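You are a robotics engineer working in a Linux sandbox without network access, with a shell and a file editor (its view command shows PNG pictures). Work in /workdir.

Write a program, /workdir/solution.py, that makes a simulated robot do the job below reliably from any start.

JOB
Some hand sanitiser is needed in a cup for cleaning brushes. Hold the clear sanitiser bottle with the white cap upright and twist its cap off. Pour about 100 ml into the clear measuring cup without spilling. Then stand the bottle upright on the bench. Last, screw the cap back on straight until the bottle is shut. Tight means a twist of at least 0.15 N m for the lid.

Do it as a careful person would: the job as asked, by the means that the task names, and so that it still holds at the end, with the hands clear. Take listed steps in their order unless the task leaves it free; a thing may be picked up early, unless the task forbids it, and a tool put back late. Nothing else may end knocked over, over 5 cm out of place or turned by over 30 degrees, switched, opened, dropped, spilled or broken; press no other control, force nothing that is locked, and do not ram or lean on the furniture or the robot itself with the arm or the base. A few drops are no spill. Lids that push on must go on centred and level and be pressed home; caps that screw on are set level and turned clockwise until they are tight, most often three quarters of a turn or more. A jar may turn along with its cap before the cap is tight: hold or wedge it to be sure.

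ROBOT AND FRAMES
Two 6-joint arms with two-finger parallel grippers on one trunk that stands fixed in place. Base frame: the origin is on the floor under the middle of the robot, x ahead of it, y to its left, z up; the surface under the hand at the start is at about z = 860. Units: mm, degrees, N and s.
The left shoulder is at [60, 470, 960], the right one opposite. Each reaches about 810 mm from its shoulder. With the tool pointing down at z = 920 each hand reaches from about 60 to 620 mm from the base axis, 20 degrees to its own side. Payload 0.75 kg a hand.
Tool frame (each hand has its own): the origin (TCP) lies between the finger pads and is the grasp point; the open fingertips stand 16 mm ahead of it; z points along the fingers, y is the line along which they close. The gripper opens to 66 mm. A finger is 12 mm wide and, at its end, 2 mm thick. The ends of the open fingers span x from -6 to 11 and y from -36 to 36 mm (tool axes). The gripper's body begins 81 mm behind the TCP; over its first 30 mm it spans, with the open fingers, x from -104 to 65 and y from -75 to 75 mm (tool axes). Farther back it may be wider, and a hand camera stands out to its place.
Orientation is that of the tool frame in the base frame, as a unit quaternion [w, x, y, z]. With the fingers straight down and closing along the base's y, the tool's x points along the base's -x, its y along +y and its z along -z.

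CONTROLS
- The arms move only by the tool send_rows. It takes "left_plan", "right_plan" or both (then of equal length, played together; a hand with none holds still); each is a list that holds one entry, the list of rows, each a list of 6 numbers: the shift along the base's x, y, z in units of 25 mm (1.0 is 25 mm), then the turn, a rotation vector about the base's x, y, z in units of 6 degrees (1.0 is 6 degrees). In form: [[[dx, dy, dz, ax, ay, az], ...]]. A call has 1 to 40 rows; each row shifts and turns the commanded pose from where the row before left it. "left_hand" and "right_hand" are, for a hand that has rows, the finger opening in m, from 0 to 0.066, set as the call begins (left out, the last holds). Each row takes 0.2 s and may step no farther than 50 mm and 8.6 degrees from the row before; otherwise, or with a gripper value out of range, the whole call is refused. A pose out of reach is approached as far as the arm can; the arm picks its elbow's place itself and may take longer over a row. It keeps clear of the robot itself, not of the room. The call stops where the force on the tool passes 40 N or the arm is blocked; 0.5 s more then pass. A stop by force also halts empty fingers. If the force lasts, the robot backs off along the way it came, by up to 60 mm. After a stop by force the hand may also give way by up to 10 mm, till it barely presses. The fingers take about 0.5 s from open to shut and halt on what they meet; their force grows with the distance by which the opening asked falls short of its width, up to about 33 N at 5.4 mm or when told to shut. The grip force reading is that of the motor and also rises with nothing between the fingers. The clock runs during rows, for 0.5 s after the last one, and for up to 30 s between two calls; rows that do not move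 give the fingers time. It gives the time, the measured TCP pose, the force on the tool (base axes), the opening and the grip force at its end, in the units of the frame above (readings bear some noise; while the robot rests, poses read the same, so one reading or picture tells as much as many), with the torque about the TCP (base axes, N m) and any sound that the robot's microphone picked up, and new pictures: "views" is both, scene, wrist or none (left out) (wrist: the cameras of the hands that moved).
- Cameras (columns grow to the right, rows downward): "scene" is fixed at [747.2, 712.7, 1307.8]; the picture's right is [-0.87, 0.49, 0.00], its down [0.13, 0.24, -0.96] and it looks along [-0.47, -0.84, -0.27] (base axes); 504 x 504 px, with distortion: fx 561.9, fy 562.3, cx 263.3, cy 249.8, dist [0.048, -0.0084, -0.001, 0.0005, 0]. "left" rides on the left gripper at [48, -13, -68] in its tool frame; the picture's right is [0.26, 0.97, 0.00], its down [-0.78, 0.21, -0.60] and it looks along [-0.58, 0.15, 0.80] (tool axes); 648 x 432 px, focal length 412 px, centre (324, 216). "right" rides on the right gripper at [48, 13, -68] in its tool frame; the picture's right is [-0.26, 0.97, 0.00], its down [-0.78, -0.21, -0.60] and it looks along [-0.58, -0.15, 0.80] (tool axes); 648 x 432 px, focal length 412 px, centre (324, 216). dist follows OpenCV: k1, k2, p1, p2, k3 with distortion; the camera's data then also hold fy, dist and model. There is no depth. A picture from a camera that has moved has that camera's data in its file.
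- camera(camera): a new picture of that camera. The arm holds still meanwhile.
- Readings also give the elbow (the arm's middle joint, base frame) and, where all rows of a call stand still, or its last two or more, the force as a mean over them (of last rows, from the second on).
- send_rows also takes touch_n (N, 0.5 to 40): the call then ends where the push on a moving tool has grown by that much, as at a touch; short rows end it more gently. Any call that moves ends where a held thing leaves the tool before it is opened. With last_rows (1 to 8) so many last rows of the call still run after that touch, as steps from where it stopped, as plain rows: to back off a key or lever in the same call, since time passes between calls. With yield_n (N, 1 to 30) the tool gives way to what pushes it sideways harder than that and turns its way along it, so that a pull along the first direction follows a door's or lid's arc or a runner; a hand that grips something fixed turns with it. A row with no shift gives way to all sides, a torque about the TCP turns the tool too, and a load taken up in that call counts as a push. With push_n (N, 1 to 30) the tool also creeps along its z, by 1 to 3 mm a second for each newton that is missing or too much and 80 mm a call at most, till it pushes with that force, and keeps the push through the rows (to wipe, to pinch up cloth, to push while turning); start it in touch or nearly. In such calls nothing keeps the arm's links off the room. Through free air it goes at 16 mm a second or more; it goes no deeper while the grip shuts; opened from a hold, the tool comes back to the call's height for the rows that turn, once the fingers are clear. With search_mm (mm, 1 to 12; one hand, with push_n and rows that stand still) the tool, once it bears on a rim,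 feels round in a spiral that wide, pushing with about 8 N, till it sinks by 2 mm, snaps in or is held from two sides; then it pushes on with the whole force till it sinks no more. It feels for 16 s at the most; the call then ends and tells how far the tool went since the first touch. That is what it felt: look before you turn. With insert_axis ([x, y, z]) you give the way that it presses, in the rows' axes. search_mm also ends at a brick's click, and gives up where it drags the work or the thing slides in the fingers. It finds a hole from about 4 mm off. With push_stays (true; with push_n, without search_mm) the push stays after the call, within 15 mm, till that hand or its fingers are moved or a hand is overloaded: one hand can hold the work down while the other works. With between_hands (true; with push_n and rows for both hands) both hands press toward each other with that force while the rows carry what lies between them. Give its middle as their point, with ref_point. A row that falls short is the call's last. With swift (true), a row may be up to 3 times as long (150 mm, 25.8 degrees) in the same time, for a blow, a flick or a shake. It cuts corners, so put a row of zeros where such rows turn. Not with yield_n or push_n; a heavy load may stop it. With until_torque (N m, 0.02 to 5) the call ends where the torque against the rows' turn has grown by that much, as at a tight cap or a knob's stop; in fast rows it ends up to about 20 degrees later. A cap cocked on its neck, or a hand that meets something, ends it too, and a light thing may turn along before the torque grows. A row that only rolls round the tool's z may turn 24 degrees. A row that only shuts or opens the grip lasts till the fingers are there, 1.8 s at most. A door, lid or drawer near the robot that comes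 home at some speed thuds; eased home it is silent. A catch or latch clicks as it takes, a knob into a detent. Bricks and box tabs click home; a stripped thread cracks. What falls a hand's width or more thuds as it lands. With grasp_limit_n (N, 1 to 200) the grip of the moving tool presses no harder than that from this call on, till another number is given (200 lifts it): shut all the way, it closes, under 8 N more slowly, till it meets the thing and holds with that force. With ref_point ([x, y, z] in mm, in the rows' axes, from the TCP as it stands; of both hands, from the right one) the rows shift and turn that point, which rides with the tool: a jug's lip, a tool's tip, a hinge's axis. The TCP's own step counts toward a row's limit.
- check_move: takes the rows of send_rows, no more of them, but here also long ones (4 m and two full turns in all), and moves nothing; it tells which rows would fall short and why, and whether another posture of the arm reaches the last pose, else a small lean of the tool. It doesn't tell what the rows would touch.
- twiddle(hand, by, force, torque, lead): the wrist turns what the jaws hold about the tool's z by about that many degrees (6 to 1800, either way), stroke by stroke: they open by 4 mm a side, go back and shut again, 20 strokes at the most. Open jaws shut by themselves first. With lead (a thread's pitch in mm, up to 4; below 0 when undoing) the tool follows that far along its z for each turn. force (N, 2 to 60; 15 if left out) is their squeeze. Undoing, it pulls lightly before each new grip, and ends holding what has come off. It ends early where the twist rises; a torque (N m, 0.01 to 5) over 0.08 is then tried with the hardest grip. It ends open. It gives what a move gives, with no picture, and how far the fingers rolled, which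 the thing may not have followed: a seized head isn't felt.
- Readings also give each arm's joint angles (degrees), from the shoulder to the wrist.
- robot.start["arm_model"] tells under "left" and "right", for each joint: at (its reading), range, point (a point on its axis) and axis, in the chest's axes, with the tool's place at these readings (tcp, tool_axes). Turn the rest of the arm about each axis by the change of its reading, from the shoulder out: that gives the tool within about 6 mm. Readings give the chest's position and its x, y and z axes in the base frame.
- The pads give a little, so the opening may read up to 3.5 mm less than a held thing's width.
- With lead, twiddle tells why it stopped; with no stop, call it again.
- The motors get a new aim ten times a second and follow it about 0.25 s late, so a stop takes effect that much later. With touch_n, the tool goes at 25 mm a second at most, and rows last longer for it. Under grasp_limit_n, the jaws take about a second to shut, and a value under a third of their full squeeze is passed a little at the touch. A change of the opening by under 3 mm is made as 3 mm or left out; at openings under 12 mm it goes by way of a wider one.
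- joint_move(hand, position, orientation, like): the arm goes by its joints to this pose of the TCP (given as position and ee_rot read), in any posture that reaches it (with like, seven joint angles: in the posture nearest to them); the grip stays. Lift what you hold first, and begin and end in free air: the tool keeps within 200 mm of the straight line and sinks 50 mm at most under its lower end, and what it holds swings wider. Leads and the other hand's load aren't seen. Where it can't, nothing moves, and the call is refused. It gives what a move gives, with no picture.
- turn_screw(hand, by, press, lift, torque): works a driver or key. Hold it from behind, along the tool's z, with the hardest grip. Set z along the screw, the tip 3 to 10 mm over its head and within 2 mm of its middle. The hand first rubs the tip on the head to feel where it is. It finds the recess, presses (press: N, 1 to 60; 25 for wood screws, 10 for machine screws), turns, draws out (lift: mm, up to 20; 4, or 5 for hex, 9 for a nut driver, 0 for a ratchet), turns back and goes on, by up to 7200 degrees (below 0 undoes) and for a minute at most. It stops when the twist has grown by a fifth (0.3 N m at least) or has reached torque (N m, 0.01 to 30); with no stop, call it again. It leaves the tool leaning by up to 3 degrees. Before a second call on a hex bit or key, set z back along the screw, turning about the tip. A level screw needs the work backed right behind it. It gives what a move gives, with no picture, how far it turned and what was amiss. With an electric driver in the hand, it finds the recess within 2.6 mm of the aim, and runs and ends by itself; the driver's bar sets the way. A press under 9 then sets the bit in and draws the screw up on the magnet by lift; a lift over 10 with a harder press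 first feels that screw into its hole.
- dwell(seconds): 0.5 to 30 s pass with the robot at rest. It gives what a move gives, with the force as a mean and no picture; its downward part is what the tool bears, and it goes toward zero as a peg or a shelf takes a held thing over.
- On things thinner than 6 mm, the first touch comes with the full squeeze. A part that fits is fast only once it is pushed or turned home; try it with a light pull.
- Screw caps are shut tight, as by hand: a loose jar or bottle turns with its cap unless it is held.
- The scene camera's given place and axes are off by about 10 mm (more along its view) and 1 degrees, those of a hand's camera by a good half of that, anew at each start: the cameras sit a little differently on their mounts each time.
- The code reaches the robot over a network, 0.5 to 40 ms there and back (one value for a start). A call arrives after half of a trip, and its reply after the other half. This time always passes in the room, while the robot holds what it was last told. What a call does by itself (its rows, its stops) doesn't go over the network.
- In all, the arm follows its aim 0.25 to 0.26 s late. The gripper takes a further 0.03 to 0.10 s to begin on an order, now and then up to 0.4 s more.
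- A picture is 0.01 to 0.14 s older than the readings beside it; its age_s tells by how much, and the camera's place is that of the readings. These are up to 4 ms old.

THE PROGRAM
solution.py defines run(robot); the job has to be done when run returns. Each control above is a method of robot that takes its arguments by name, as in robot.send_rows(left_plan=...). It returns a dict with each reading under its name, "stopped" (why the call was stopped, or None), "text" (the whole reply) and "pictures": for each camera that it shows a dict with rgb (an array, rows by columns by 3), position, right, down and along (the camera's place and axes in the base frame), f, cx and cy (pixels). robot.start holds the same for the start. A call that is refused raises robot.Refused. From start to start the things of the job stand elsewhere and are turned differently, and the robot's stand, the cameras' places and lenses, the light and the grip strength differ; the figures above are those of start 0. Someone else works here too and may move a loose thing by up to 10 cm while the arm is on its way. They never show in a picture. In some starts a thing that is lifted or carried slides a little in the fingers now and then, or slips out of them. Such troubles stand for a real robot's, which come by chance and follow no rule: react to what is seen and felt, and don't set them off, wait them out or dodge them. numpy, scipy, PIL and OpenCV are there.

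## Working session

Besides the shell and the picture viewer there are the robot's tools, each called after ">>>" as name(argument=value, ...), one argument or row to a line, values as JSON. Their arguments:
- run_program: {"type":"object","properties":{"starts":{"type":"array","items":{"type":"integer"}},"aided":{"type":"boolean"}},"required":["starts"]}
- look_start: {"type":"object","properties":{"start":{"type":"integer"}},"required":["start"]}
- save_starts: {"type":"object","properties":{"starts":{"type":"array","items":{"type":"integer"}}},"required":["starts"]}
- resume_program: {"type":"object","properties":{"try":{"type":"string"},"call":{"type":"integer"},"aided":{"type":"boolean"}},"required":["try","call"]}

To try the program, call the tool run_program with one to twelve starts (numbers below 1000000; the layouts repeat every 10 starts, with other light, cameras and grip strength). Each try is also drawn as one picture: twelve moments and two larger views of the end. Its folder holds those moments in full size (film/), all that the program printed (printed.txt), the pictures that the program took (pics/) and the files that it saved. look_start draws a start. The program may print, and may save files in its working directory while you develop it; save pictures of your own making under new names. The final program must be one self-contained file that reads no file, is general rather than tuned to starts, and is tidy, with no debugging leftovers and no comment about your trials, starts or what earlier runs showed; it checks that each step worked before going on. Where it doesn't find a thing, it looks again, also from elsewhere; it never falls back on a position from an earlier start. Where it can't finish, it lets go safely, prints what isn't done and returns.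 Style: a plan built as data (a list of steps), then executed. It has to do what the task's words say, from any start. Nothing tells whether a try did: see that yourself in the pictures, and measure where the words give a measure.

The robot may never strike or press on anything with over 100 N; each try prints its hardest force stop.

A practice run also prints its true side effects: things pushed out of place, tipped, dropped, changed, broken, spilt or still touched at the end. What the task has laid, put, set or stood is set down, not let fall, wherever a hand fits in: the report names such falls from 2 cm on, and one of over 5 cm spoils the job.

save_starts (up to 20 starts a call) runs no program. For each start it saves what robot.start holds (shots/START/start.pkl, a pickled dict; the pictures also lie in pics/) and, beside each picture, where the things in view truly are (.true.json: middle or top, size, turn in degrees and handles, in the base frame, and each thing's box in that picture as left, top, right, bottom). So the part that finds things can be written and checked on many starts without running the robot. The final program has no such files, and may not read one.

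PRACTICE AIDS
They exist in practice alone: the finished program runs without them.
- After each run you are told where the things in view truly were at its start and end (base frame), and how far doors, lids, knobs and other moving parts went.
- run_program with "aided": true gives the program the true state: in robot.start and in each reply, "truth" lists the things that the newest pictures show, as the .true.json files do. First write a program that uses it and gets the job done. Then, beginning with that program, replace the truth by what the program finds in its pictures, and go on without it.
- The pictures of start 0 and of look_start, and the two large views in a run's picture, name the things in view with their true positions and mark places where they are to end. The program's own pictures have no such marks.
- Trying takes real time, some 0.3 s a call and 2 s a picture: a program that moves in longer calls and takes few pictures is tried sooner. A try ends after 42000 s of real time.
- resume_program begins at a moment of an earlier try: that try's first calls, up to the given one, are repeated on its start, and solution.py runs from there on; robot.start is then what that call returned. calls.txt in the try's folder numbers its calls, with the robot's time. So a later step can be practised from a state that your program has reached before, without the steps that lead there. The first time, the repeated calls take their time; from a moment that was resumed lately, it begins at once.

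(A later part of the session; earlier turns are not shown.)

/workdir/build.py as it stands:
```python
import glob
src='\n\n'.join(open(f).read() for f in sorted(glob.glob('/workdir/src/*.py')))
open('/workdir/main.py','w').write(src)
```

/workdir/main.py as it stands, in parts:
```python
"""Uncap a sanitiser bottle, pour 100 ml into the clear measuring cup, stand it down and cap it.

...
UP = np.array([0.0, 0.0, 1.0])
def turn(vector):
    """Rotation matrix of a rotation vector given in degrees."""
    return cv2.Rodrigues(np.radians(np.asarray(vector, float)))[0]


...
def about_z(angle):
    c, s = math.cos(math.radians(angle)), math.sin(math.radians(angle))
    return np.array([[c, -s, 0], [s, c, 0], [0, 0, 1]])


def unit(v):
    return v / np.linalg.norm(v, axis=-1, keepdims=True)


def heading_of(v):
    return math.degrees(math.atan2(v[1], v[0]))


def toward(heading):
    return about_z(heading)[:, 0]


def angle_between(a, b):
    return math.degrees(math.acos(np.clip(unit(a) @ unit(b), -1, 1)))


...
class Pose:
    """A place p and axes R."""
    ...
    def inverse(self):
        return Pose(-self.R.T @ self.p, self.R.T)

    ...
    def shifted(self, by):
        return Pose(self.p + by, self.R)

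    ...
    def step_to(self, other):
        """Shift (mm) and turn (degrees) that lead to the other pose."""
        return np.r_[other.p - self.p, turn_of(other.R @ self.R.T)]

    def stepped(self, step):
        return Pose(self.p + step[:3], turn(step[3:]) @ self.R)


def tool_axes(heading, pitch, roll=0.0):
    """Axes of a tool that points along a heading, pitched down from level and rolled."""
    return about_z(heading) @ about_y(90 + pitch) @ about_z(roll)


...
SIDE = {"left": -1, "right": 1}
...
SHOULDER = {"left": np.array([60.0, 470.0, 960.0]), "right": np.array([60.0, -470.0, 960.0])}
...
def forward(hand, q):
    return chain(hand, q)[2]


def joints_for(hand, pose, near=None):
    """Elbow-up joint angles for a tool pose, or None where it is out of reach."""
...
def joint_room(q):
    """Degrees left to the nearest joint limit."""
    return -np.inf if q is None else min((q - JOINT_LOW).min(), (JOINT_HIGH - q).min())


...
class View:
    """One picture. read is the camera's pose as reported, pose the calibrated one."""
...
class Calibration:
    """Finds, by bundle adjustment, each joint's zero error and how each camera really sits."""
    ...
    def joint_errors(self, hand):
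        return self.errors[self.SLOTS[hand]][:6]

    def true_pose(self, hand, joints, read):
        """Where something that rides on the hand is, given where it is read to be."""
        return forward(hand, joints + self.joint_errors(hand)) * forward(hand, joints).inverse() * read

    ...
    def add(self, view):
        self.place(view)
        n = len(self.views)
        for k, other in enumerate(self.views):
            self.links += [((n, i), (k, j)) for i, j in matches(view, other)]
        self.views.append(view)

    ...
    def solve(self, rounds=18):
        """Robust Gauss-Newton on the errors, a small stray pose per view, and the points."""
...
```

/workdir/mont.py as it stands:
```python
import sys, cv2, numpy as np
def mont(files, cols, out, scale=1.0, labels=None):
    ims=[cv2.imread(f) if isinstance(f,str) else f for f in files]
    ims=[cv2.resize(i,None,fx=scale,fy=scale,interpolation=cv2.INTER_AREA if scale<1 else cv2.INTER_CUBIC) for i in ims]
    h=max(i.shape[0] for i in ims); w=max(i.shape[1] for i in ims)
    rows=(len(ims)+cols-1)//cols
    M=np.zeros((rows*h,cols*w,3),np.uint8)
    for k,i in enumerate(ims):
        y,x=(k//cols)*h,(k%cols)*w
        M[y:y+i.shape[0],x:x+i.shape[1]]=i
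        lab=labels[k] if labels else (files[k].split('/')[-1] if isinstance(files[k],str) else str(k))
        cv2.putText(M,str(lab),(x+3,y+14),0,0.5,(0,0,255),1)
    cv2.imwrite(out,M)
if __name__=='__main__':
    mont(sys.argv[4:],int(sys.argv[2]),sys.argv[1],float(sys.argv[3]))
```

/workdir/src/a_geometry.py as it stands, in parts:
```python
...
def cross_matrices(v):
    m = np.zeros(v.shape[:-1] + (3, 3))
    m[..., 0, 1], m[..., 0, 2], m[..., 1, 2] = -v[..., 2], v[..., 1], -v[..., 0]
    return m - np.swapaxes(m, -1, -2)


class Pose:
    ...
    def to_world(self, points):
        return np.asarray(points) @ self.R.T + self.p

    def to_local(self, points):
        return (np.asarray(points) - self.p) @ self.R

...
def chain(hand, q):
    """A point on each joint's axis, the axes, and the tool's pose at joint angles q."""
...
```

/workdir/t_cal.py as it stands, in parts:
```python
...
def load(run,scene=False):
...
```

```bash
cd /workdir; cat runs/005_start0/out.txt; sed -n '1,4p;7,14p;22,25p;34,50p' runs/005_start4/out.txt
```

```text
jm right 1.9 [ 0.1   1.36 -0.13  0.2   0.18  0.  ] ['t: 1.9']
jm left 3.6 [-0.4   1.36 -0.03  0.1   0.08 -0.2 ] ['t: 3.6']
jm right 7.5 [ 0.1   0.06 -0.24  0.3   0.69 -0.2 ] ['t: 7.5']
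jm left 9.3 [ 0.21  0.35  0.6   0.   -0.05 -0.19] ['t: 9.3']
a 9.3 [ 0.1   0.06 -0.14  0.2   0.69 -0.2 ] [ 0.21  0.35  0.6   0.   -0.05 -0.19] False
cmd  0.0 10.0 [ 0.1   0.06 -0.14  0.2   0.69 -0.2 ] [ 0.11  0.45  0.4   0.1   0.05 -0.19] False
cmd  0.0 10.7 [ 0.1   0.06 -0.04  0.2   0.69 -0.2 ] [ 0.11  0.45  0.4   0.1   0.05 -0.19] False
cmd  3.0 11.9 [2.5  3.06 3.06 2.6  2.59 3.  ] [2.81 3.55 2.3  2.8  3.05 2.81] False
cmd  3.0 12.7 [2.5  3.06 3.16 2.6  2.69 3.1 ] [2.91 3.55 2.6  2.8  3.05 2.81] False
cmd  3.0 13.4 [2.5  3.06 3.16 2.6  2.69 3.1 ] [2.91 3.55 2.6  2.8  3.05 2.81] False
cmd  0.0 14.5 [ 0.1   1.56  0.76 -0.2   0.59  0.4 ] [ 0.11  2.15  1.7   0.2  -0.35  0.11] False
cmd  0.0 15.2 [ 0.    1.46  0.66 -0.4   0.59  0.4 ] [ 0.01  2.05  1.4   0.2  -0.55  0.01] False
cmd  0.0 15.9 [ 0.    1.46  0.66 -0.4   0.59  0.4 ] [ 0.01  2.05  1.4   0.2  -0.55  0.01] False
cmd  0.3 16.7 [ 0.    1.46  0.66 -0.2   0.49  0.3 ] [ 0.21  1.75  2.3   0.2  -0.65  0.11] False
cmd  0.6 17.4 [0.7  1.46 0.56 0.7  0.59 0.3 ] [0.41 1.75 1.7  0.3  0.05 0.51] False
cmd  0.9 18.2 [0.8  1.46 0.66 1.   1.19 0.4 ] [0.61 1.85 1.9  0.8  0.35 0.81] False
cmd  1.2 18.9 [0.9  1.46 0.96 1.1  1.39 1.  ] [1.01 1.75 2.5  1.   0.85 0.91] False
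cmd  1.5 19.6 [1.4  1.46 1.26 1.7  1.89 1.2 ] [1.31 1.85 3.1  1.3  0.75 1.21] False
cmd  1.8 20.5 [1.4  1.76 1.66 1.4  1.99 2.  ] [1.71 1.85 3.1  1.5  0.95 1.71] False
cmd  2.1 21.2 [2.1  2.26 1.76 2.4  2.19 1.9 ] [1.91 1.85 3.4  1.9  1.35 2.01] False
cmd  2.4 22.0 [2.3  2.76 2.16 2.6  2.29 1.9 ] [2.21 2.65 3.1  2.4  2.45 2.41] False
cmd  2.7 22.9 [2.7  2.76 2.46 3.1  2.79 2.1 ] [2.61 2.95 3.1  2.4  2.45 2.51] False
cmd  3.0 23.6 [2.7  3.16 2.86 2.4  2.79 3.2 ] [2.81 3.25 3.4  3.   2.75 2.91] False
cmd  3.0 24.3 [2.7  3.26 2.86 2.3  2.79 3.2 ] [2.81 3.25 3.4  3.   2.75 2.91] False
cmd  2.7 25.0 [2.7  3.26 2.96 3.   2.79 2.7 ] [2.71 3.25 3.5  3.   2.65 2.91] False
cmd  2.4 25.7 [2.5  3.26 2.86 2.4  2.69 2.5 ] [2.51 3.35 3.5  2.7  2.05 2.51] False
cmd  2.1 26.4 [2.3  3.26 2.76 2.3  2.49 2.3 ] [2.31 3.25 3.6  2.1  1.85 2.41] False
cmd  1.8 27.1 [1.8  3.06 2.56 1.6  2.29 2.3 ] [1.91 3.35 3.5  1.9  1.05 2.01] False
cmd  1.5 27.8 [1.3  2.86 2.06 1.   2.29 1.8 ] [1.61 3.25 2.8  1.7  1.25 1.61] False
cmd  1.2 28.6 [1.1  2.56 1.86 1.   1.79 1.4 ] [1.31 3.25 2.2  1.5  0.95 1.21] False
cmd  0.9 29.4 [1.1  2.56 1.66 1.4  1.09 0.9 ] [1.11 3.15 2.2  0.9  0.65 1.31] False
cmd  0.6 30.1 [0.7  2.26 1.36 0.8  0.79 0.8 ] [0.91 3.05 1.2  0.6  0.65 0.91] False
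cmd  0.3 30.9 [0.4  2.06 1.06 0.2  0.09 0.5 ] [0.71 2.85 0.5  0.2  0.35 0.51] False
cmd  0.0 31.7 [ 0.2   1.66  0.56  0.4   0.49 -0.1 ] [0.21 2.85 0.3  0.2  0.35 0.41] False
cmd  0.0 32.4 [ 0.3   1.66  0.46  0.6   0.39 -0.2 ] [0.21 2.65 0.2  0.2  0.15 0.21] False
cmd -3.0 33.5 [-2.4  -1.84 -2.24 -2.2  -2.11 -3.3 ] [-2.69 -0.95 -2.2  -2.9  -2.95 -2.69] False
cmd -3.0 34.2 [-2.4  -1.84 -2.34 -2.2  -2.11 -3.4 ] [-2.79 -1.25 -1.9  -2.9  -3.25 -2.69] False
cmd -3.0 35.0 [-2.4  -1.84 -2.34 -2.2  -2.11 -3.4 ] [-2.79 -1.25 -1.9  -2.9  -3.25 -2.69] False
cmd  0.0 36.1 [-0.6  -0.34 -0.04 -0.8   0.19 -0.1 ] [-0.09 -0.65  1.6  -0.2  -1.05 -0.29] False
cmd  0.0 36.8 [-0.5  -0.34 -0.04 -0.6   0.29 -0.  ] [-0.09 -0.55  1.6  -0.1  -0.95 -0.29] False
cmd  0.0 37.5 [-0.5  -0.24  0.06 -0.6   0.29 -0.  ] [-0.09 -0.55  1.6  -0.1  -0.95 -0.29] False
end 43.0 [-0.4  -0.24  0.16 -0.5   0.39 -0.  ] [-0.09 -0.25  1.7  -0.1  -0.65 -0.19] False
jm right 1.7 [ 0.4   1.46 -0.23  0.    0.28  0.3 ] ['t: 1.7']
jm left 2.4 [-0.    0.26  0.07  0.1   0.08 -0.2 ] ['t: 2.4']
jm right 6.3 [-0.2  -0.14 -0.24 -0.1   0.99 -0.  ] ['t: 6.3']
jm left 8.2 [ 0.21  0.25  0.8  -0.2  -0.15  0.01] ['t: 8.2']
cmd  0.0 9.6 [-0.1  -0.04 -0.04  0.1   0.79 -0.  ] [ 0.11  0.45  0.6  -0.1  -0.05  0.01] False
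cmd  3.0 10.7 [2.9  3.06 2.86 3.1  2.79 2.5 ] [2.81 3.05 3.1  2.7  2.55 2.61] False
cmd  3.0 11.4 [2.9  3.06 2.86 3.1  2.79 2.5 ] [2.81 3.05 3.5  2.8  2.55 2.61] False
cmd  3.0 12.1 [2.9  3.06 2.96 3.1  2.79 2.5 ] [2.81 3.05 3.5  2.8  2.55 2.61] False
cmd  0.0 13.3 [0.2  1.26 0.86 0.3  0.59 0.1 ] [0.21 2.85 0.2  0.   0.55 0.11] False
cmd  0.0 14.0 [0.2  1.16 0.86 0.3  0.49 0.1 ] [ 0.11  2.25  0.4   0.   -0.05  0.11] False
cmd  0.0 14.8 [0.2  1.16 0.76 0.3  0.49 0.1 ] [ 0.11  2.25  0.5   0.   -0.05  0.11] False
cmd  0.3 15.6 [ 0.4   1.16  0.76  0.7   0.39 -0.1 ] [0.21 2.25 0.5  0.1  0.25 0.21] False
cmd  2.7 21.7 [2.5  2.86 2.46 2.6  2.69 2.5 ] [2.61 3.25 3.1  2.4  2.45 2.71] False
cmd  3.0 22.5 [2.7  3.26 2.66 2.8  2.89 3.  ] [2.81 3.35 3.5  2.8  2.75 2.81] False
cmd  3.0 23.2 [2.8  3.26 2.76 2.8  2.89 3.  ] [2.81 3.45 3.5  2.9  2.95 2.81] False
cmd  2.7 23.9 [2.8  3.36 2.76 2.9  2.89 2.8 ] [2.91 3.45 3.1  2.6  2.95 2.81] False
cmd  0.0 30.5 [ 0.    1.46  0.76 -0.1   0.39  0.1 ] [0.21 2.75 0.6  0.   0.45 0.21] False
cmd  0.0 31.2 [ 0.    1.36  0.66 -0.1   0.39  0.1 ] [0.11 2.65 0.6  0.   0.35 0.21] False
cmd -3.0 32.5 [-2.8  -1.74 -2.34 -2.9  -2.11 -2.9 ] [-2.99 -0.25 -3.2  -2.7  -2.35 -2.69] False
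cmd -3.0 33.2 [-2.9  -1.74 -2.44 -3.2  -2.51 -2.9 ] [-2.99 -0.35 -3.2  -2.7  -2.45 -2.69] False
cmd -3.0 33.9 [-2.9  -1.74 -2.44 -3.2  -2.51 -2.9 ] [-2.99 -0.45 -3.2  -2.7  -2.45 -2.69] False
cmd  0.0 35.2 [-0.1   0.36 -0.14  0.   -0.21 -0.2 ] [-0.09  0.45 -0.4  -0.3   0.15  0.01] False
cmd  0.0 35.9 [-0.1   0.36 -0.04  0.1   0.19 -0.2 ] [-0.09  0.45 -0.4  -0.3   0.15  0.01] False
cmd  0.0 36.6 [-0.1   0.36 -0.04  0.1   0.19 -0.2 ] [-0.09  0.45 -0.4  -0.3   0.15  0.01] False
end 42.1 [ 0.    0.46  0.06  0.2   0.19 -0.2 ] [-0.09  0.55 -0.1  -0.2   0.15  0.01] False
```

```bash
cd /workdir
cat > src/d_motion.py <<'EOF'
# ---------------------------------------------------------------- moving the arms

DEAD_BAND = np.array([0.2, 1.4, 0.7, 0.1, 0.3, 0.1])  # command that a joint's friction swallows on reversing
STILL = [0.0] * 6


class Trouble(Exception):
    """A step did not work out."""


def between(a, b, shift=25.0, rotation=5.0):
    """Poses on the straight way from a to b, at most so far apart; a itself is left out."""
    step = a.step_to(b)
    n = math.ceil(max(np.linalg.norm(step[:3]) / shift, np.linalg.norm(step[3:]) / rotation, 1e-6))
    return [a.stepped(step * k / n) for k in range(1, n + 1)]


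def densify(poses, shift=25.0, rotation=5.0):
    return [p for a, b in zip(poses, poses[1:]) for p in between(a, b, shift, rotation)]


class Rig:
    """The robot, spoken to in true (calibrated) poses."""

    def __init__(self, robot):
        self.robot, self.now = robot, robot.start
        self.calibration = Calibration()
        self.slack = {hand: np.zeros(6) for hand in SIDE}

    def call(self, control, **arguments):
        reply = getattr(self.robot, control)(**arguments)
        if "left_position" in reply:
            self.now = reply
        return reply

    # readings

    def joints(self, hand):
        q, s = self.now[hand + "_joint angles"], SIDE[hand]
        return np.array([s * q[0], q[1], q[3], s * q[4], q[5], s * q[6]], float)

    def read_pose(self, hand):
        w, x, y, z = self.now[hand + "_ee_rot"]
        return Pose(self.now[hand + "_position"], Rotation.from_quat([x, y, z, w]).as_matrix())

    def pose(self, hand):
        return self.calibration.true_pose(hand, self.joints(hand), self.read_pose(hand))

    def gap(self, hand):
        return self.now[hand + "_finger_gap"]

    def look(self, hand):
        """A new calibrated picture from a hand's camera."""
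        picture = self.call("camera", camera=hand)["pictures"][hand]
        view = View(hand, picture, self.joints(hand), self.gap(hand))
        self.calibration.add(view)
        return view

    # moves

    def _motor_angles(self, hand, pose, near):
        q = joints_for(hand, pose, near)
        if joint_room(q) < 0:
            raise Trouble("the %s hand cannot reach where it has to go" % hand)
        return q - self.calibration.joint_errors(hand)

    def _rows(self, hand, poses):
        """Rows along the poses, with the dead band added wherever a joint reverses."""
        q = self._motor_angles(hand, self.pose(hand), self.joints(hand))
        last, turned_at, slack_before, rows = forward(hand, q), q, self.slack[hand], []
        for pose in poses:
            q = self._motor_angles(hand, pose, q)
            moves = np.abs(q - turned_at) > 0.08
            self.slack[hand] = np.where(moves, np.sign(q - turned_at) * DEAD_BAND / 2, self.slack[hand])
            turned_at = np.where(moves, q, turned_at)
            aim = forward(hand, q + self.slack[hand] - slack_before)
            for target in between(last, aim, 48, 8.4):
                rows.append((last.step_to(target) / [25, 25, 25, 6, 6, 6]).tolist())
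                last = target
        return rows

    def follow(self, paths, shift=25.0, rotation=5.0, rest=0, **options):
        """Take hands straight through lists of poses, then rest for so many rows."""
        plans = {hand: self._rows(hand, densify([self.pose(hand)] + list(poses), shift, rotation))
                 for hand, poses in paths.items()}
        n = max(len(rows) for rows in plans.values()) + rest
        for k in range(0, n, 40):
            chunk = {hand + "_plan": [(rows + [STILL] * (n - len(rows)))[k:k + 40]] for hand, rows in plans.items()}
            reply = self.call("send_rows", **chunk, **options)
            if reply["stopped"]:
                break
        return reply

    def go(self, hand, *poses, **options):
        """A move through free air."""
        reply = self.follow({hand: poses}, **options)
        if reply["stopped"]:
            raise Trouble("the %s hand was stopped: %s" % (hand, reply["stopped"]))

    def settle(self, hand, pose, within=1.2, tilt=0.6, tries=6):
        """Creep onto a pose in free air; true if it got there."""
        for k in range(tries + 1):
            miss = self.pose(hand).step_to(pose)
            if np.linalg.norm(miss[:3]) < within and np.linalg.norm(miss[3:]) < tilt:
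                return True
            if k < tries:
                self.go(hand, pose, shift=10, rest=1)
        return False

    def swing(self, hand, pose):
        """Go to a pose joint by joint, which may pass a straight wrist."""
        q, s = self._motor_angles(hand, pose, None), SIDE[hand]
        aim = forward(hand, q)
        x, y, z, w = Rotation.from_matrix(aim.R).as_quat().tolist()
        like = np.array([s * q[0], q[1], 0, q[2], s * q[3], q[4], s * q[5]]).tolist()
        self.slack[hand] = np.sign(q - self.joints(hand)) * DEAD_BAND / 2
        reply = self.call("joint_move", hand=hand, position=aim.p.tolist(), orientation=[w, x, y, z], like=like)
        if reply["stopped"]:
            raise Trouble("the %s arm was stopped: %s" % (hand, reply["stopped"]))

    def fingers(self, hand, opening, rows=3, **options):
        return self.call("send_rows", **{hand + "_plan": [[STILL] * rows], hand + "_hand": opening / 1000}, **options)
EOF
python3 build.py
cat > survey_design.py <<'EOF'
from main import *
np.set_printoptions(precision=0,suppress=True,linewidth=200)
def camera_mount(hand):
    s=SIDE[hand]; R=np.c_[[-0.26*s,0.97,0],[-0.78,-0.21*s,-0.60],[-0.58,-0.15*s,0.80]]; u,_,vt=np.linalg.svd(R); return Pose([47.4,13*s,-68],u@vt)
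# right hand: x,y,z, heading, pitch, roll
SURVEY=[(300,-150,1170,0,95,0),(400,-250,1160,55,88,-10),(250,-300,1180,25,72,10),(480,-330,1150,65,70,-35),(230,-170,1210,15,55,20),(380,-400,1200,75,35,40),(300,-330,1170,10,25,-40)]
if __name__=='__main__':
  for s in SURVEY:
    T=Pose(s[:3],tool_axes(*s[3:])); q=joints_for('right',T); C=T*camera_mount('right')
    d=C.R@unit(np.array([0,-0.15,1])); hit=C.p+d*(900-C.p[2])/d[2]
    print(s,q,hit)
EOF
python3 survey_design.py
```

```text
(300, -150, 1170, 0, 95, 0) [ 51.  17.  45.   5. 121.  53.] [ 400. -182.  900.]
(400, -250, 1160, 55, 88, -10) [ 33.  13.  54.   1. 112. -32.] [ 487. -143.  900.]
(250, -300, 1180, 25, 72, 10) [ 47. -26.  94.  -7.  96.  30.] [ 512. -257.  900.]
(480, -330, 1150, 65, 70, -35) [ 11.  11.  61.  16.  96. -85.] [535. -80. 900.]
(230, -170, 1210, 15, 55, 20) [ 78. -12.  81. -31.  93.  76.] [ 747. -193.  900.]
(380, -400, 1200, 75, 35, 40) [-18. -12.  93.  56.  98. -44.] [995. 381. 900.]
(300, -330, 1170, 10, 25, -40) [ 60. -46. 128. -54.  59.  23.] [-16401.  -6965.    900.]
```

```bash
cd /workdir; cat > survey_opt.py <<'EOF'
from survey_design import *
rng=np.random.default_rng(0)
free=np.full((432,648),255,np.uint8)
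for o in FINGER_OUTLINES['open']: cv2.fillPoly(free,[np.array(o,np.int32)],0)
M=camera_mount('right')
G=np.array([[x,y,860] for x in range(280,700,50) for y in range(-400,401,50)],float)
def vis(C,P):
    c=C.to_local(P); u=(c[:,:2]/np.maximum(c[:,2:],1)*412+[324,216]).astype(int)
    ok=(u[:,0]>15)&(u[:,0]<633)&(u[:,1]>15)&(u[:,1]<417)&(c[:,2]>50)
    ok[ok]=free[u[ok,1],u[ok,0]]>0; return ok
cands=[]
while len(cands)<2500:
    s=np.array([rng.integers(20,50)*10,-rng.integers(14,45)*10,rng.integers(115,128)*10,rng.integers(-4,20)*5,rng.integers(7,22)*5,rng.integers(-18,19)*5])
    T=Pose(s[:3],tool_axes(*s[3:])); q=joints_for('right',T)
    if joint_room(q)<8 or q[2]<38 or q[4]<30 or abs(q[3])>60 or abs(q[5])>130: continue
    body=T.to_world([[x,y,z] for x in(-104,65) for y in (-75,75) for z in(-81,-150)])
    if body[:,1].max()>-45 or body[:,2].min()<1110: continue
    C=T*M; d=G-C.p; dist=np.linalg.norm(d,axis=1)
    cup=vis(C,G)&vis(C,G+[0,0,110])&(dist<650)&(-d[:,2]/dist>0.55); bot=cup&vis(C,G+[0,0,181])
    if cup.sum()<12: continue
    pts,ax,_=chain('right',q); J=np.c_[np.radians(np.c_[np.cross(ax,C.p-pts),ax].T),np.block([[C.R,np.zeros((3,3))],[np.zeros((3,3)),np.radians(C.R)]])]
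    g=np.block([[np.eye(3),-np.radians(cross_matrices(C.p-[400,0,1000]))],[np.zeros((3,3)),np.radians(np.eye(3))]])
    J=np.c_[J,g]/np.array([1.5]*3+[np.radians(0.2)]*3)[:,None]
    cands.append((s,q,cup,bot,J.T@J))
mir=np.array([np.flatnonzero((G==g*[1,-1,1]).all(1))[0] for g in G])
prior=np.diag(np.r_[0.7,0.7,1,2,2,2,1,1,1,.35,.35,.35,5,5,5,0.4,0.4,0.4]**-2.)
wt=np.where(np.abs(G[:,1])<=300,1,0.4)
def cost(S):
    cup=sum(cands[k][2].astype(int) for k in S); bot=sum(cands[k][3].astype(int) for k in S); cup=cup+cup[mir]; bot=bot+bot[mir]
    Cv=np.linalg.inv(prior+sum(cands[k][4] for k in S))
    travel=sum(np.abs(cands[a][1]-cands[b][1]).max() for a,b in zip(S,S[1:]))
    return (wt*(np.maximum(4-cup,0)**2+np.maximum(3-bot,0)**2)).mean()+2*np.trace(Cv[:6,:6])+travel/1500,cup,bot,Cv
best=None
for rep in range(3):
    S=list(rng.integers(0,len(cands),6)); c=cost(S)[0]
    for it in range(15000):
        S2=list(S); S2[rng.integers(6)]=rng.integers(len(cands))
        if it%5==0: S2=list(S); a,b=rng.integers(6,size=2); S2[a],S2[b]=S2[b],S2[a]
        c2=cost(S2)[0]
        if c2<c+0.01*rng.random()*(it<10000): S,c=S2,c2
    if best is None or c<best[0]: best=(c,S)
c,cup,bot,Cv=cost(best[1]); print(c); print(cup.reshape(9,-1)[:,:9],bot.reshape(9,-1)[:,:9],sep='\n'); print(np.sqrt(np.diag(Cv))[:6]*100)
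for k in best[1]: print(tuple(map(int,cands[k][0])),cands[k][1])
EOF
python3 survey_opt.py
```

```text
2.854584524951007
[[1 1 3 2 3 3 3 3 4]
 [0 1 4 4 4 3 4 4 4]
 [1 2 4 4 5 5 3 5 6]
 [1 3 4 4 4 4 6 5 4]
 [2 3 3 2 4 3 3 5 6]
 [2 4 3 3 3 3 3 5 2]
 [3 3 3 3 3 3 3 4 4]
 [2 2 4 4 3 3 3 4 2]
 [2 3 3 3 3 3 3 2 2]]
[[1 1 2 2 3 3 3 3 2]
 [0 1 4 4 3 3 4 3 2]
 [1 2 4 3 4 4 3 3 2]
 [1 2 3 4 4 3 4 2 2]
 [2 1 3 2 4 3 3 2 4]
 [2 3 3 3 3 3 3 2 2]
 [2 1 1 3 3 3 2 2 2]
 [2 1 2 2 3 3 2 2 2]
 [1 2 2 2 2 3 2 2 2]]
[32. 25. 35. 17. 22. 40.]
(350, -430, 1190, 90, 90, -5) [  8.  -7.  73.   0. 115. -87.]
(360, -340, 1170, -15, 70, -80) [ 32. -13.  85. -15.  94. -36.]
(210, -320, 1210, -5, 85, -80) [ 49. -22.  83.  -5. 117. -28.]
(310, -350, 1180, 75, 35, 90) [-10. -28. 110.  55.  91.   9.]
(280, -200, 1210, 50, 85, 70) [ 51.   2.  57.  -0. 115.  71.]
(240, -160, 1180, 65, 70, 70) [ 59. -10.  80.   2.  90.  64.]
```

```bash
cd /workdir; cat > harness.py <<'EOF'
"""Dev harness: records calls to log.pkl (streamed), stdout to out.txt; can replay a log up to a call and go on live."""
import os
os.environ['OMP_NUM_THREADS']=os.environ['OPENBLAS_NUM_THREADS']='1'
import sys,pickle,shutil,traceback,time,cv2,numpy as np
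cv2.setNumThreads(1)
np.set_printoptions(precision=1,suppress=True,linewidth=200)
def pack(r):
    r=dict(r); r['pictures']={c:{**p,'rgb':cv2.imencode('.png',np.ascontiguousarray(p['rgb']),[cv2.IMWRITE_PNG_COMPRESSION,1])[1]} for c,p in r.get('pictures',{}).items()}; return r
def unpack(r):
    r=dict(r); r['pictures']={c:{**p,'rgb':cv2.imdecode(p['rgb'],1)} for c,p in r.get('pictures',{}).items()}; return r
def read(run):
    out=[]
    with open(run if run.endswith('.pkl') else f'/workdir/runs/{run}/log.pkl','rb') as f:
        while True:
            try: out.append(pickle.load(f))
            except (EOFError,pickle.UnpicklingError): return out
class EndOfLog(BaseException): pass
class Refused(Exception): pass
class Tap:
    def __init__(s,robot,old=None,upto=None,save=True):
        s._r=robot; s._old=old; s._upto=(len(old)-1 if upto is None else upto) if old else 0; s.n=0
        s.Refused=robot.Refused if robot else Refused
        s.start=unpack(old[0][2]) if old else robot.start
        s._f=open('log.pkl','wb') if save else None; s._w('start',{},pack(s.start)); s.truth={}; s._t(s.start)
    def _w(s,*x):
        if s._f: pickle.dump(x,s._f); s._f.flush()
    def _t(s,r):
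        for t in r.get('truth') or []:
            if t['name'] in('sanitiser bottle','lid','mixing cup'):
                k=t['name']; old=s.truth.get(k)
                if k=='lid' and t['size'][0]>40: continue
                if k=='mixing cup' and t['yaw']==90 and (old is None or np.hypot(*np.subtract(old['centre'],t['centre'])[:2])>30): continue
                s.truth[k]=t
    def __getattr__(s,name):
        if name.startswith('_'): raise AttributeError(name)
        def call(**kw):
            s.n+=1
            if s.n<=s._upto:
                n,k,p=s._old[s.n]
                if n!=name: raise EndOfLog(f'replay out of step at {s.n}: {n} vs {name}')
                s._w(n,k,p)
                if 'refused' in p: raise s.Refused(p['refused'])
                r=unpack(p)
            else:
                if s._r is None: raise EndOfLog('end')
                try: r=getattr(s._r,name)(**kw)
                except s.Refused as e: s._w(name,kw,{'refused':str(e)}); print('REFUSED',name,e); raise
                s._w(name,kw,pack(r))
            s._t(r)
            extra=[l for l in r['text'].split('\n') if not l.startswith(('left_','right_','chest','t: ','taken','truth')) and 'joints allow' not in l and l.strip()]
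            if extra: print(f'   [{s.n} {name} t={r.get("t")}]',' | '.join(extra)[:400])
            return r
        return call
def run(robot,fn,old=None,upto=None):
    shutil.copy('/workdir/main.py','main_copy.py')
    out=sys.stdout; sys.stdout=open('out.txt','w',buffering=1); t=time.time()
    tap=Tap(robot,read(old) if old else None,upto)
    try: fn(tap)
    except BaseException: traceback.print_exc(file=sys.stdout); print('EXC',traceback.format_exc()[-150:],file=out)
    print('real %.0f s cpu %.0f s calls %d'%(time.time()-t,time.process_time(),tap.n)); sys.stdout.close(); sys.stdout=out
EOF
cat > exp1.py <<'EOF'
from main import *
SURVEY=[(350,-430,1190,90,90,-5),(360,-340,1170,-15,70,-80),(210,-320,1210,-5,85,-80),(310,-350,1180,75,35,90),(280,-200,1210,50,85,70),(240,-160,1180,65,70,70)]
def mirrored(h,s):
    k=SIDE[h]; return Pose([s[0],s[1]*k,s[2]],tool_axes(s[3]*k,s[4],s[5]*k))
def jpath(rig,h,T,n=None):
    q0=joints_for(h,rig.pose(h),rig.joints(h)); q1=joints_for(h,T); n=math.ceil(np.abs(q1-q0).max()/6)
    return [forward(h,q0+(q1-q0)*k/n) for k in range(1,n+1)]
def survey(rig):
    for h in SIDE: rig.calibration.add(View(h,rig.now['pictures'][h],rig.joints(h),rig.gap(h)))
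    for s in SURVEY:
        rig.follow({h:jpath(rig,h,mirrored(h,s)) for h in SIDE},shift=45,rotation=8,rest=4)
        for h in SIDE: rig.look(h)
    n=rig.calibration.solve(); print('cal',n,np.round(rig.calibration.errors[:24],2).tolist())
def run(robot):
    rig=Rig(robot); T=robot.truth
    def say(tag,*hs):
        print(robot.n,tag,'t',rig.now['t'],[(k[:4],v['centre'],v['yaw'],v['tilt']) for k,v in T.items()],*[(h,rig.gap(h),rig.now[h+'_finger_force'],rig.now[h+'_wrist_force'],rig.now[h+'_wrist_torque']) for h in hs])
    def snap(tag,*cams):
        for c in cams: rig.call('camera',camera=c) if c=='scene' else rig.look(c)
        say(tag,'left','right')
    def st(h,P,**k):
        n=robot.n; ok=rig.settle(h,P,**k); print('  settle',h,ok,robot.n-n,rig.pose(h).step_to(P))
    survey(rig)
    H,C='right','left'; B=np.r_[T['sanitiser bottle']['centre'][:2],860.]; cup=np.r_[T['mixing cup']['centre'][:2],860.]
    rig.swing(C,Pose([280,260,1180],tool_axes(-40,90)))
    hd=heading_of(B-SHOULDER[H]); G=Pose(B+UP*100+toward(hd)*3,tool_axes(hd,0))
    rig.swing(H,G.shifted(-toward(hd)*130+UP*80))
    rig.go(H,G.shifted(-toward(hd)*90)); st(H,G.shifted(-toward(hd)*90)); snap('pre',H)
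    rig.go(H,G.shifted(-toward(hd)*45),shift=10); st(H,G.shifted(-toward(hd)*45)); snap('pre2',H)
    rig.go(H,G,shift=8); st(H,G,within=2); snap('at',H)
    rig.fingers(H,0,6,grasp_limit_n=20); snap('gripped',H,'scene')
    inhand=rig.pose(H).inverse()*Pose(B)
    W=np.array([320,80,860.]); GW=Pose(W,about_z(heading_of(W-SHOULDER[H])-hd))*inhand.inverse()
    rig.go(H,rig.pose(H).shifted(UP*25),shift=8); snap('lifted','scene')
    rig.go(H,GW.shifted(UP*25),shift=15); st(H,GW.shifted(UP*10)); snap('over W','scene')
    for k in range(4):
        rig.go(H,GW.shifted(UP*(4-4*k)),shift=3,rest=2); print('  z',rig.pose(H).p[2]-GW.p[2]); snap('down','scene')
    K=Pose(W+UP*184,tool_axes(heading_of(W-SHOULDER[C]),90))
    rig.go(C,*jpath(rig,C,K.shifted(UP*60))); st(C,K.shifted(UP*40)); snap('above cap',C,H)
    rig.go(C,K,shift=8); st(C,K); snap('at cap',C,H,'scene')
    rig.fingers(H,0,3,grasp_limit_n=200)
    rig.fingers(C,0,5); snap('cap gripped',C,'scene')
    for k in range(5):
        r=rig.call('twiddle',hand=C,by=-360,force=30,lead=-3); snap('twiddled','scene'); print(rig.pose(C).step_to(K),rig.joints(C))
        if rig.gap(C)<30: break
    K1=rig.pose(C); snap('off',C)
    rig.go(C,K1.shifted(UP*30),shift=5); snap('cap up',C,H,'scene')
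    rig.go(C,Pose([250,330,1200],K1.R)); snap('cap away',C,H)
    rig.go(H,GW.shifted(UP*25),shift=8)
    hp=heading_of(cup-SHOULDER[H])-20; side=-1; u=toward(hp); pd=np.cross(u,UP)*side
    R0=about_z(hp-hd)
    def pour(th):
        d=np.interp(th,[0,30,50,70,85,100],[85,35,15,12,12,10]); z=np.interp(th,[0,30,50,70,85,100],[110,92,65,42,30,25])
        R=turn(u*side*th); lip=R@(UP*178+pd*12)
        return Pose(cup-pd*d+UP*(95+z)-lip,R@R0)*inhand.inverse()
    for th in range(0,100,15): print(th,pour(th).p,joints_for(H,pour(th)))
    rig.go(H,pour(0),shift=15); rig.go(H,*[pour(t) for t in range(5,61,5)]); st(H,pour(60)); snap('60',H,'scene')
    for th in (66,70,73,76,79,82,85):
        rig.go(H,pour(th),rotation=1.5,rest=5); P=rig.pose(H)*inhand; print('  tilt',th,angle_between(P.R[:,2],UP),P.to_world([0,0,178])-cup); snap('pour',H,'scene')
    rig.call('dwell',seconds=3); snap('pour','scene')
    rig.go(H,*[pour(t) for t in range(80,-1,-5)],rest=3); snap('back',H,'scene')
    rig.go(H,GW.shifted(UP*25),shift=15); st(H,GW.shifted(UP*10)); rig.go(H,GW.shifted(UP*-3),shift=3,rest=2); snap('stood',H,'scene')
    rig.go(C,K1.shifted(UP*40)); st(C,K1.shifted(UP*20)); snap('cap over',C,H,'scene')
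    r=rig.follow({C:[K1.shifted(UP*-6)]},shift=3,rest=2); print(rig.pose(C).step_to(K1)); snap('cap on',C,H,'scene')
    for k in range(4):
        r=rig.call('twiddle',hand=C,by=360,force=30,lead=3,torque=0.3); snap('twiddled','scene'); print(rig.pose(C).step_to(K),rig.joints(C))
    rig.fingers(C,66); rig.go(C,rig.pose(C).shifted(UP*50)); snap('end',C,H,'scene')
    rig.fingers(H,66); rig.go(H,rig.pose(H).shifted(-rig.pose(H).R[:,2]*80)); snap('end',H,'scene')
EOF
cat > solution.py <<'EOF'
import sys; sys.path.insert(0,'/workdir')
import harness, exp1
def run(robot): harness.run(robot,exp1.run)
EOF
python3 - <<'EOF'
from exp1 import *
np.set_printoptions(precision=0,suppress=True,linewidth=200)
H='right';B=np.array([448,-17,860.]);cup=np.array([377,217,860.])
hd=heading_of(B-SHOULDER[H]); G=Pose(B+UP*100+toward(hd)*3,tool_axes(hd,0)); inhand=G.inverse()*Pose(B)
hp=heading_of(cup-SHOULDER[H])-20; side=-1; u=toward(hp); pd=np.cross(u,UP)*side; R0=about_z(hp-hd); print(pd*10,u*10)
def pour(th):
    d=np.interp(th,[0,30,50,70,85,100],[85,35,15,12,12,10]); z=np.interp(th,[0,30,50,70,85,100],[110,92,65,42,30,25])
    R=turn(u*side*th); lip=R@(UP*178+pd*12)
    return Pose(cup-pd*d+UP*(95+z)-lip,R@R0)*inhand.inverse()
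for th in range(0,100,15): print(th,pour(th).p,joints_for(H,pour(th)),(pour(th)*inhand).R[:,2]*10)
W=np.array([320,80,860.]);print(joints_for('left',Pose(W+UP*244,tool_axes(-56,90))),joints_for('left',Pose([250,330,1200],tool_axes(-56,90))))
EOF
```

```text
[-7.  7. -0.] [7. 7. 0.]
0 [448. 151. 987.] [ 63.  49.  65.  37. -30. -33.] [ 0. -0. 10.]
15 [444. 154. 984.] [ 63.  50.  65.  38. -30. -49.] [-2.  2. 10.]
30 [439. 160. 985.] [ 64.  50.  64.  40. -30. -66.] [-4.  4.  9.]
45 [438. 160. 980.] [ 64.  51.  64.  40. -30. -80.] [-5.  5.  7.]
60 [441. 158. 980.] [ 64.  50.  64.  39. -30. -95.] [-6.  6.  5.]
75 [443. 155. 984.] [  63.   50.   65.   38.  -30. -109.] [-7.  7.  3.]
90 [443. 156. 995.] [  63.   49.   64.   40.  -29. -126.] [-7.  7.  0.]
[-56.  26.  44.   0. 110.  -0.] [-36. -17.  80.  -0. 117.  20.]
```

>>> run_program(
  starts=[0],
  aided=true,
)

```text
start 0: the program ran to its end; ended at 117 s after 74 calls; force stops 0; side effects: sanitiser is still touched; sanitiser/cap is still touched; picture: runs/006_start0/film.png
truly, at the start (base frame, mm): sanitiser bottle middle [448.0, -17.0, 949.0], turned -29.0 degrees; mixing cup middle [377.0, 217.0, 908.0], turned 45.0 degrees; pouring bench top [650.0, 100.0, 860.0], turned -90.0 degrees; lid middle [448.0, -17.0, 1033.0], turned -29.0 degrees
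truly, at the end (base frame, mm): sanitiser bottle middle [319.0, 80.0, 949.0], turned -16.0 degrees; mixing cup middle [377.0, 217.0, 908.0], turned 45.0 degrees; pouring bench top [650.0, 100.0, 860.0], turned -90.0 degrees; lid middle [320.0, 81.0, 1035.0], turned 112.0 degrees
truly, parts that move: turntable dial turns from 0 (shut) to 120 (open) degrees: 0 at the start, 0 to 0 on the way, 0 at the end; pouring turntable plate turns from 0 (shut) to 360 (open) degrees: -0 at the start, -0 to -0 on the way, -0 at the end
EXC  in _motor_angles
    raise Trouble("the %s hand cannot reach where it has to go" % hand)
main.Trouble: the left hand cannot reach where it has to go
```

```bash
cd /workdir; cut -c1-330 runs/006_start0/out.txt
```

```text
cal 1624 [0.07, 0.17, 0.01, 0.65, 1.55, -2.85, -3.79, 1.07, -3.44, 0.18, 0.41, 0.23, -0.02, -0.32, 0.25, 0.89, -0.67, 1.91, -1.43, -4.35, -1.4, 0.08, 0.33, 0.34]
  settle right True 3 [ 0.2  0.1  0.7  0.2 -0.2 -0.2]
25 pre t 34.0 [('sani', [448.0, -17.0, 949.0], -29.0, 0), ('mixi', [377.0, 217.0, 908.0], 45.0, 0), ('lid', [448.0, -17.0, 1033.0], -29.0, 0)] ('left', 66.0, 0.1, [-6.6, 4.5, -7.1], [-0.13, -0.24, 0.09]) ('right', 66.0, 0.1, [6.5, 6.9, -11.8], [0.16, -0.28, 0.08])
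  settle right True 6 [ 0.6 -0.   0.3  0.1 -0.2  0.2]
33 pre2 t 41.2 [('sani', [448.0, -17.0, 949.0], -29.0, 0), ('mixi', [377.0, 217.0, 908.0], 45.0, 0), ('lid', [448.0, -17.0, 1033.0], -29.0, 0)] ('left', 66.0, 0.1, [-4.8, 3.5, -2.4], [-0.07, -0.16, 0.03]) ('right', 66.0, 0.1, [-1.2, -3.5, -9.5], [0.26, -0.22, 0.09])
  settle right True 1 [ 0.4 -0.3  1.   0.2 -0.1  0. ]
36 at t 44.0 [('sani', [448.0, -17.0, 949.0], -29.0, 0), ('mixi', [377.0, 217.0, 908.0], 45.0, 0), ('lid', [448.0, -17.0, 1033.0], -29.0, 0)] ('left', 66.0, 0.0, [-3.3, 3.7, -3.4], [-0.06, -0.16, 0.03]) ('right', 66.0, 0.0, [-10.4, -11.4, 3.6], [0.27, -0.21, -0.06])
39 gripped t 46.4 [('sani', [449.0, -17.0, 949.0], -29.0, 0), ('mixi', [377.0, 217.0, 908.0], 45.0, 0), ('lid', [450.0, -18.0, 1034.0], -29.0, 0)] ('left', 66.0, 0.1, [-3.9, 2.5, -3.6], [-0.04, -0.07, 0.02]) ('right', 51.6, 18.7, [-7.0, -8.5, 2.9], [0.12, -0.12, 0.09])
41 lifted t 47.9 [('sani', [450.0, -18.0, 962.0], -30.0, 1), ('mixi', [377.0, 217.0, 908.0], 45.0, 0), ('lid', [451.0, -18.0, 1046.0], -30.0, 1)] ('left', 66.0, 0.1, [-2.8, 2.5, -3.0], [-0.05, -0.08, 0.04]) ('right', 51.6, 18.5, [2.0, 2.3, -12.9], [0.25, -0.26, 0.08])
  settle right False 6 [-4.2  0.8 -6.4 -0.6  0.5  0.5]
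49 over W t 57.0 [('sani', [326.0, 80.0, 950.0], -16.0, 3), ('mixi', [377.0, 217.0, 908.0], 45.0, 0), ('lid', [321.0, 80.0, 1034.0], -16.0, 3)] ('left', 66.0, 0.0, [-2.3, 2.6, -1.5], [-0.03, -0.06, 0.04]) ('right', 52.6, 18.5, [5.5, -5.0, 24.6], [-0.26, -0.51, 0.14])
  z 1.0747751291431769
51 down t 59.5 [('sani', [319.0, 82.0, 949.0], -15.0, 0), ('mixi', [377.0, 217.0, 908.0], 45.0, 0), ('lid', [319.0, 82.0, 1033.0], -15.0, 0)] ('left', 66.0, 0.1, [-2.1, 1.0, -1.8], [0.01, -0.03, 0.03]) ('right', 51.6, 18.4, [8.0, 1.2, 23.4], [-0.53, -0.23, 0.07])
  z 0.8455646003869788
53 down t 60.6 [('sani', [319.0, 82.0, 949.0], -16.0, 0), ('mixi', [377.0, 217.0, 908.0], 45.0, 0), ('lid', [319.0, 82.0, 1034.0], -16.0, 0)] ('left', 66.0, 0.0, [-2.3, 1.9, -0.7], [-0.03, -0.03, 0.03]) ('right', 51.6, 18.1, [9.4, 4.3, 23.5], [-0.45, -0.21, 0.21])
  z 0.7492703485781931
55 down t 62.0 [('sani', [318.0, 82.0, 949.0], -16.0, 0), ('mixi', [377.0, 217.0, 908.0], 45.0, 0), ('lid', [318.0, 81.0, 1034.0], -16.0, 0)] ('left', 66.0, 0.1, [-2.7, 1.1, -1.5], [-0.02, -0.09, 0.05]) ('right', 51.6, 18.1, [9.1, 8.3, 24.6], [-0.25, -0.16, 0.07])
  z -11.320868738757895
57 down t 63.7 [('sani', [318.0, 82.0, 949.0], -16.0, 0), ('mixi', [377.0, 217.0, 908.0], 45.0, 0), ('lid', [318.0, 82.0, 1033.0], -16.0, 0)] ('left', 66.0, 0.0, [-2.9, 1.2, -0.9], [0.0, -0.03, 0.07]) ('right', 51.6, 17.8, [2.6, -0.6, 25.3], [-0.33, -0.13, 0.09])
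  settle left True 2 [-0.8 -0.2 -0.4 -0.2  0.1  0.1]
62 above cap t 68.7 [('sani', [318.0, 82.0, 949.0], -16.0, 0), ('mixi', [377.0, 217.0, 908.0], 45.0, 0), ('lid', [318.0, 82.0, 1033.0], -16.0, 0)] ('left', 66.0, 0.0, [-0.1, -0.4, -8.3], [-0.29, -0.08, 0.03]) ('right', 51.6, 18.1, [3.0, -1.0, 25.2], [-0.28, -0.14, 0.06])
  settle left True 1 [ 0.4 -0.5  0.1  0.2  0.  -0. ]
67 at cap t 71.6 [('sani', [318.0, 82.0, 949.0], -16.0, 0), ('mixi', [377.0, 217.0, 908.0], 45.0, 0), ('lid', [318.0, 82.0, 1033.0], -16.0, 0)] ('left', 66.0, 0.1, [-8.3, 12.1, -9.5], [-0.31, -0.23, 0.04]) ('right', 51.6, 17.7, [2.9, -1.4, 23.7], [-0.23, -0.16, 0.09])
71 cap gripped t 74.8 [('sani', [318.0, 82.0, 949.0], -16.0, 0), ('mixi', [377.0, 217.0, 908.0], 45.0, 0), ('lid', [318.0, 82.0, 1034.0], -16.0, 0)] ('left', 26.4, 32.6, [-4.3, 4.6, 0.4], [-0.27, -0.14, 0.08]) ('right', 50.8, 30.6, [2.3, 0.2, 23.8], [-0.41, -0.03, -0.16])
   [72 twiddle t=117.2] fingers rolled: -128.0 | strokes: 6 | stopped: the arm has no room for the strokes
73 twiddled t 117.2 [('sani', [319.0, 80.0, 949.0], -16.0, 1), ('mixi', [377.0, 217.0, 908.0], 45.0, 0), ('lid', [320.0, 81.0, 1035.0], 112.0, 1)] ('left', 26.4, 32.7, [-8.3, 9.8, -3.0], [-0.32, -0.29, -0.08]) ('right', 50.8, 30.2, [0.5, 1.0, -0.7], [-0.04, 0.1, -0.01])
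[   6.7   -6.4    1.8   -1.9    0.4 -177.9] [ -56.3   20.9   64.4   -1.5   93.8 -175. ]
74 off t 117.2 [('sani', [319.0, 80.0, 949.0], -16.0, 1), ('mixi', [377.0, 217.0, 908.0], 45.0, 0), ('lid', [320.0, 81.0, 1035.0], 112.0, 1)] ('left', 26.4, 32.7, [-8.3, 9.8, -3.0], [-0.32, -0.29, -0.08]) ('right', 50.8, 30.2, [0.5, 1.0, -0.7], [-0.04, 0.1, -0.01])
Traceback (most recent call last):
  File "/workdir/harness.py", line 58, in run
    try: fn(tap)
         ~~^^^^^
  File "/workdir/exp1.py", line 47, in run
    rig.go(C,K1.shifted(UP*30),shift=5); snap('cap up',C,H,'scene')
    ~~~~~~^^^^^^^^^^^^^^^^^^^^^^^^^^^^^
  File "/workdir/main.py", line 457, in go
    reply = self.follow({hand: poses}, **options)
  File "/workdir/main.py", line 445, in follow
    plans = {hand: self._rows(hand, densify([self.pose(hand)] + list(poses), shift, rotation))
                   ~~~~~~~~~~^^^^^^^^^^^^^^^^^^^^^^^^^^^^^^^^^^^^^^^^^^^^^^^^^^^^^^^^^^^^^^^^^
  File "/workdir/main.py", line 430, in _rows
    q = self._motor_angles(hand, self.pose(hand), self.joints(hand))
  File "/workdir/main.py", line 425, in _motor_angles
    raise Trouble("the %s hand cannot reach where it has to go" % hand)
main.Trouble: the left hand cannot reach where it has to go
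real 714 s cpu 5 s calls 74
```

```bash
cd /workdir; cat > lg.py <<'EOF'
import sys,harness,cv2,numpy as np
from mont import mont
def pics(run):
    return [(n,c,p) for n,(name,kw,r) in enumerate(harness.read(run)) for c,p in r.get('pictures',{}).items()]
def img(p): return cv2.imdecode(p['rgb'],1)[:,:,::-1].copy()
if __name__=='__main__':
    run,cols,scale=sys.argv[1],int(sys.argv[2]),float(sys.argv[3]); P=pics(run)
    if len(sys.argv)==4: print(' '.join(f'{n}{c[0]}' for n,c,p in P))
    else:
        want=[int(x) for x in sys.argv[4:]]; P=[x for w in want for x in P if x[0]==w]
        mont([img(p) for n,c,p in P],cols,'view/a.png',scale,[f'{n}{c[0]}' for n,c,p in P])
EOF
python3 lg.py 006_start0 1 1; python3 lg.py 006_start0 3 1 25 33 38 61 65 66 67 70 74
```

```text
0s 0r 0l 2l 3r 5l 6r 8l 9r 11l 12r 14l 15r 17l 18r 25r 33r 36r 38r 39s 41s 49s 51s 53s 55s 57s 61l 62r 65l 66r 67s 70l 71s 73s 74l
```

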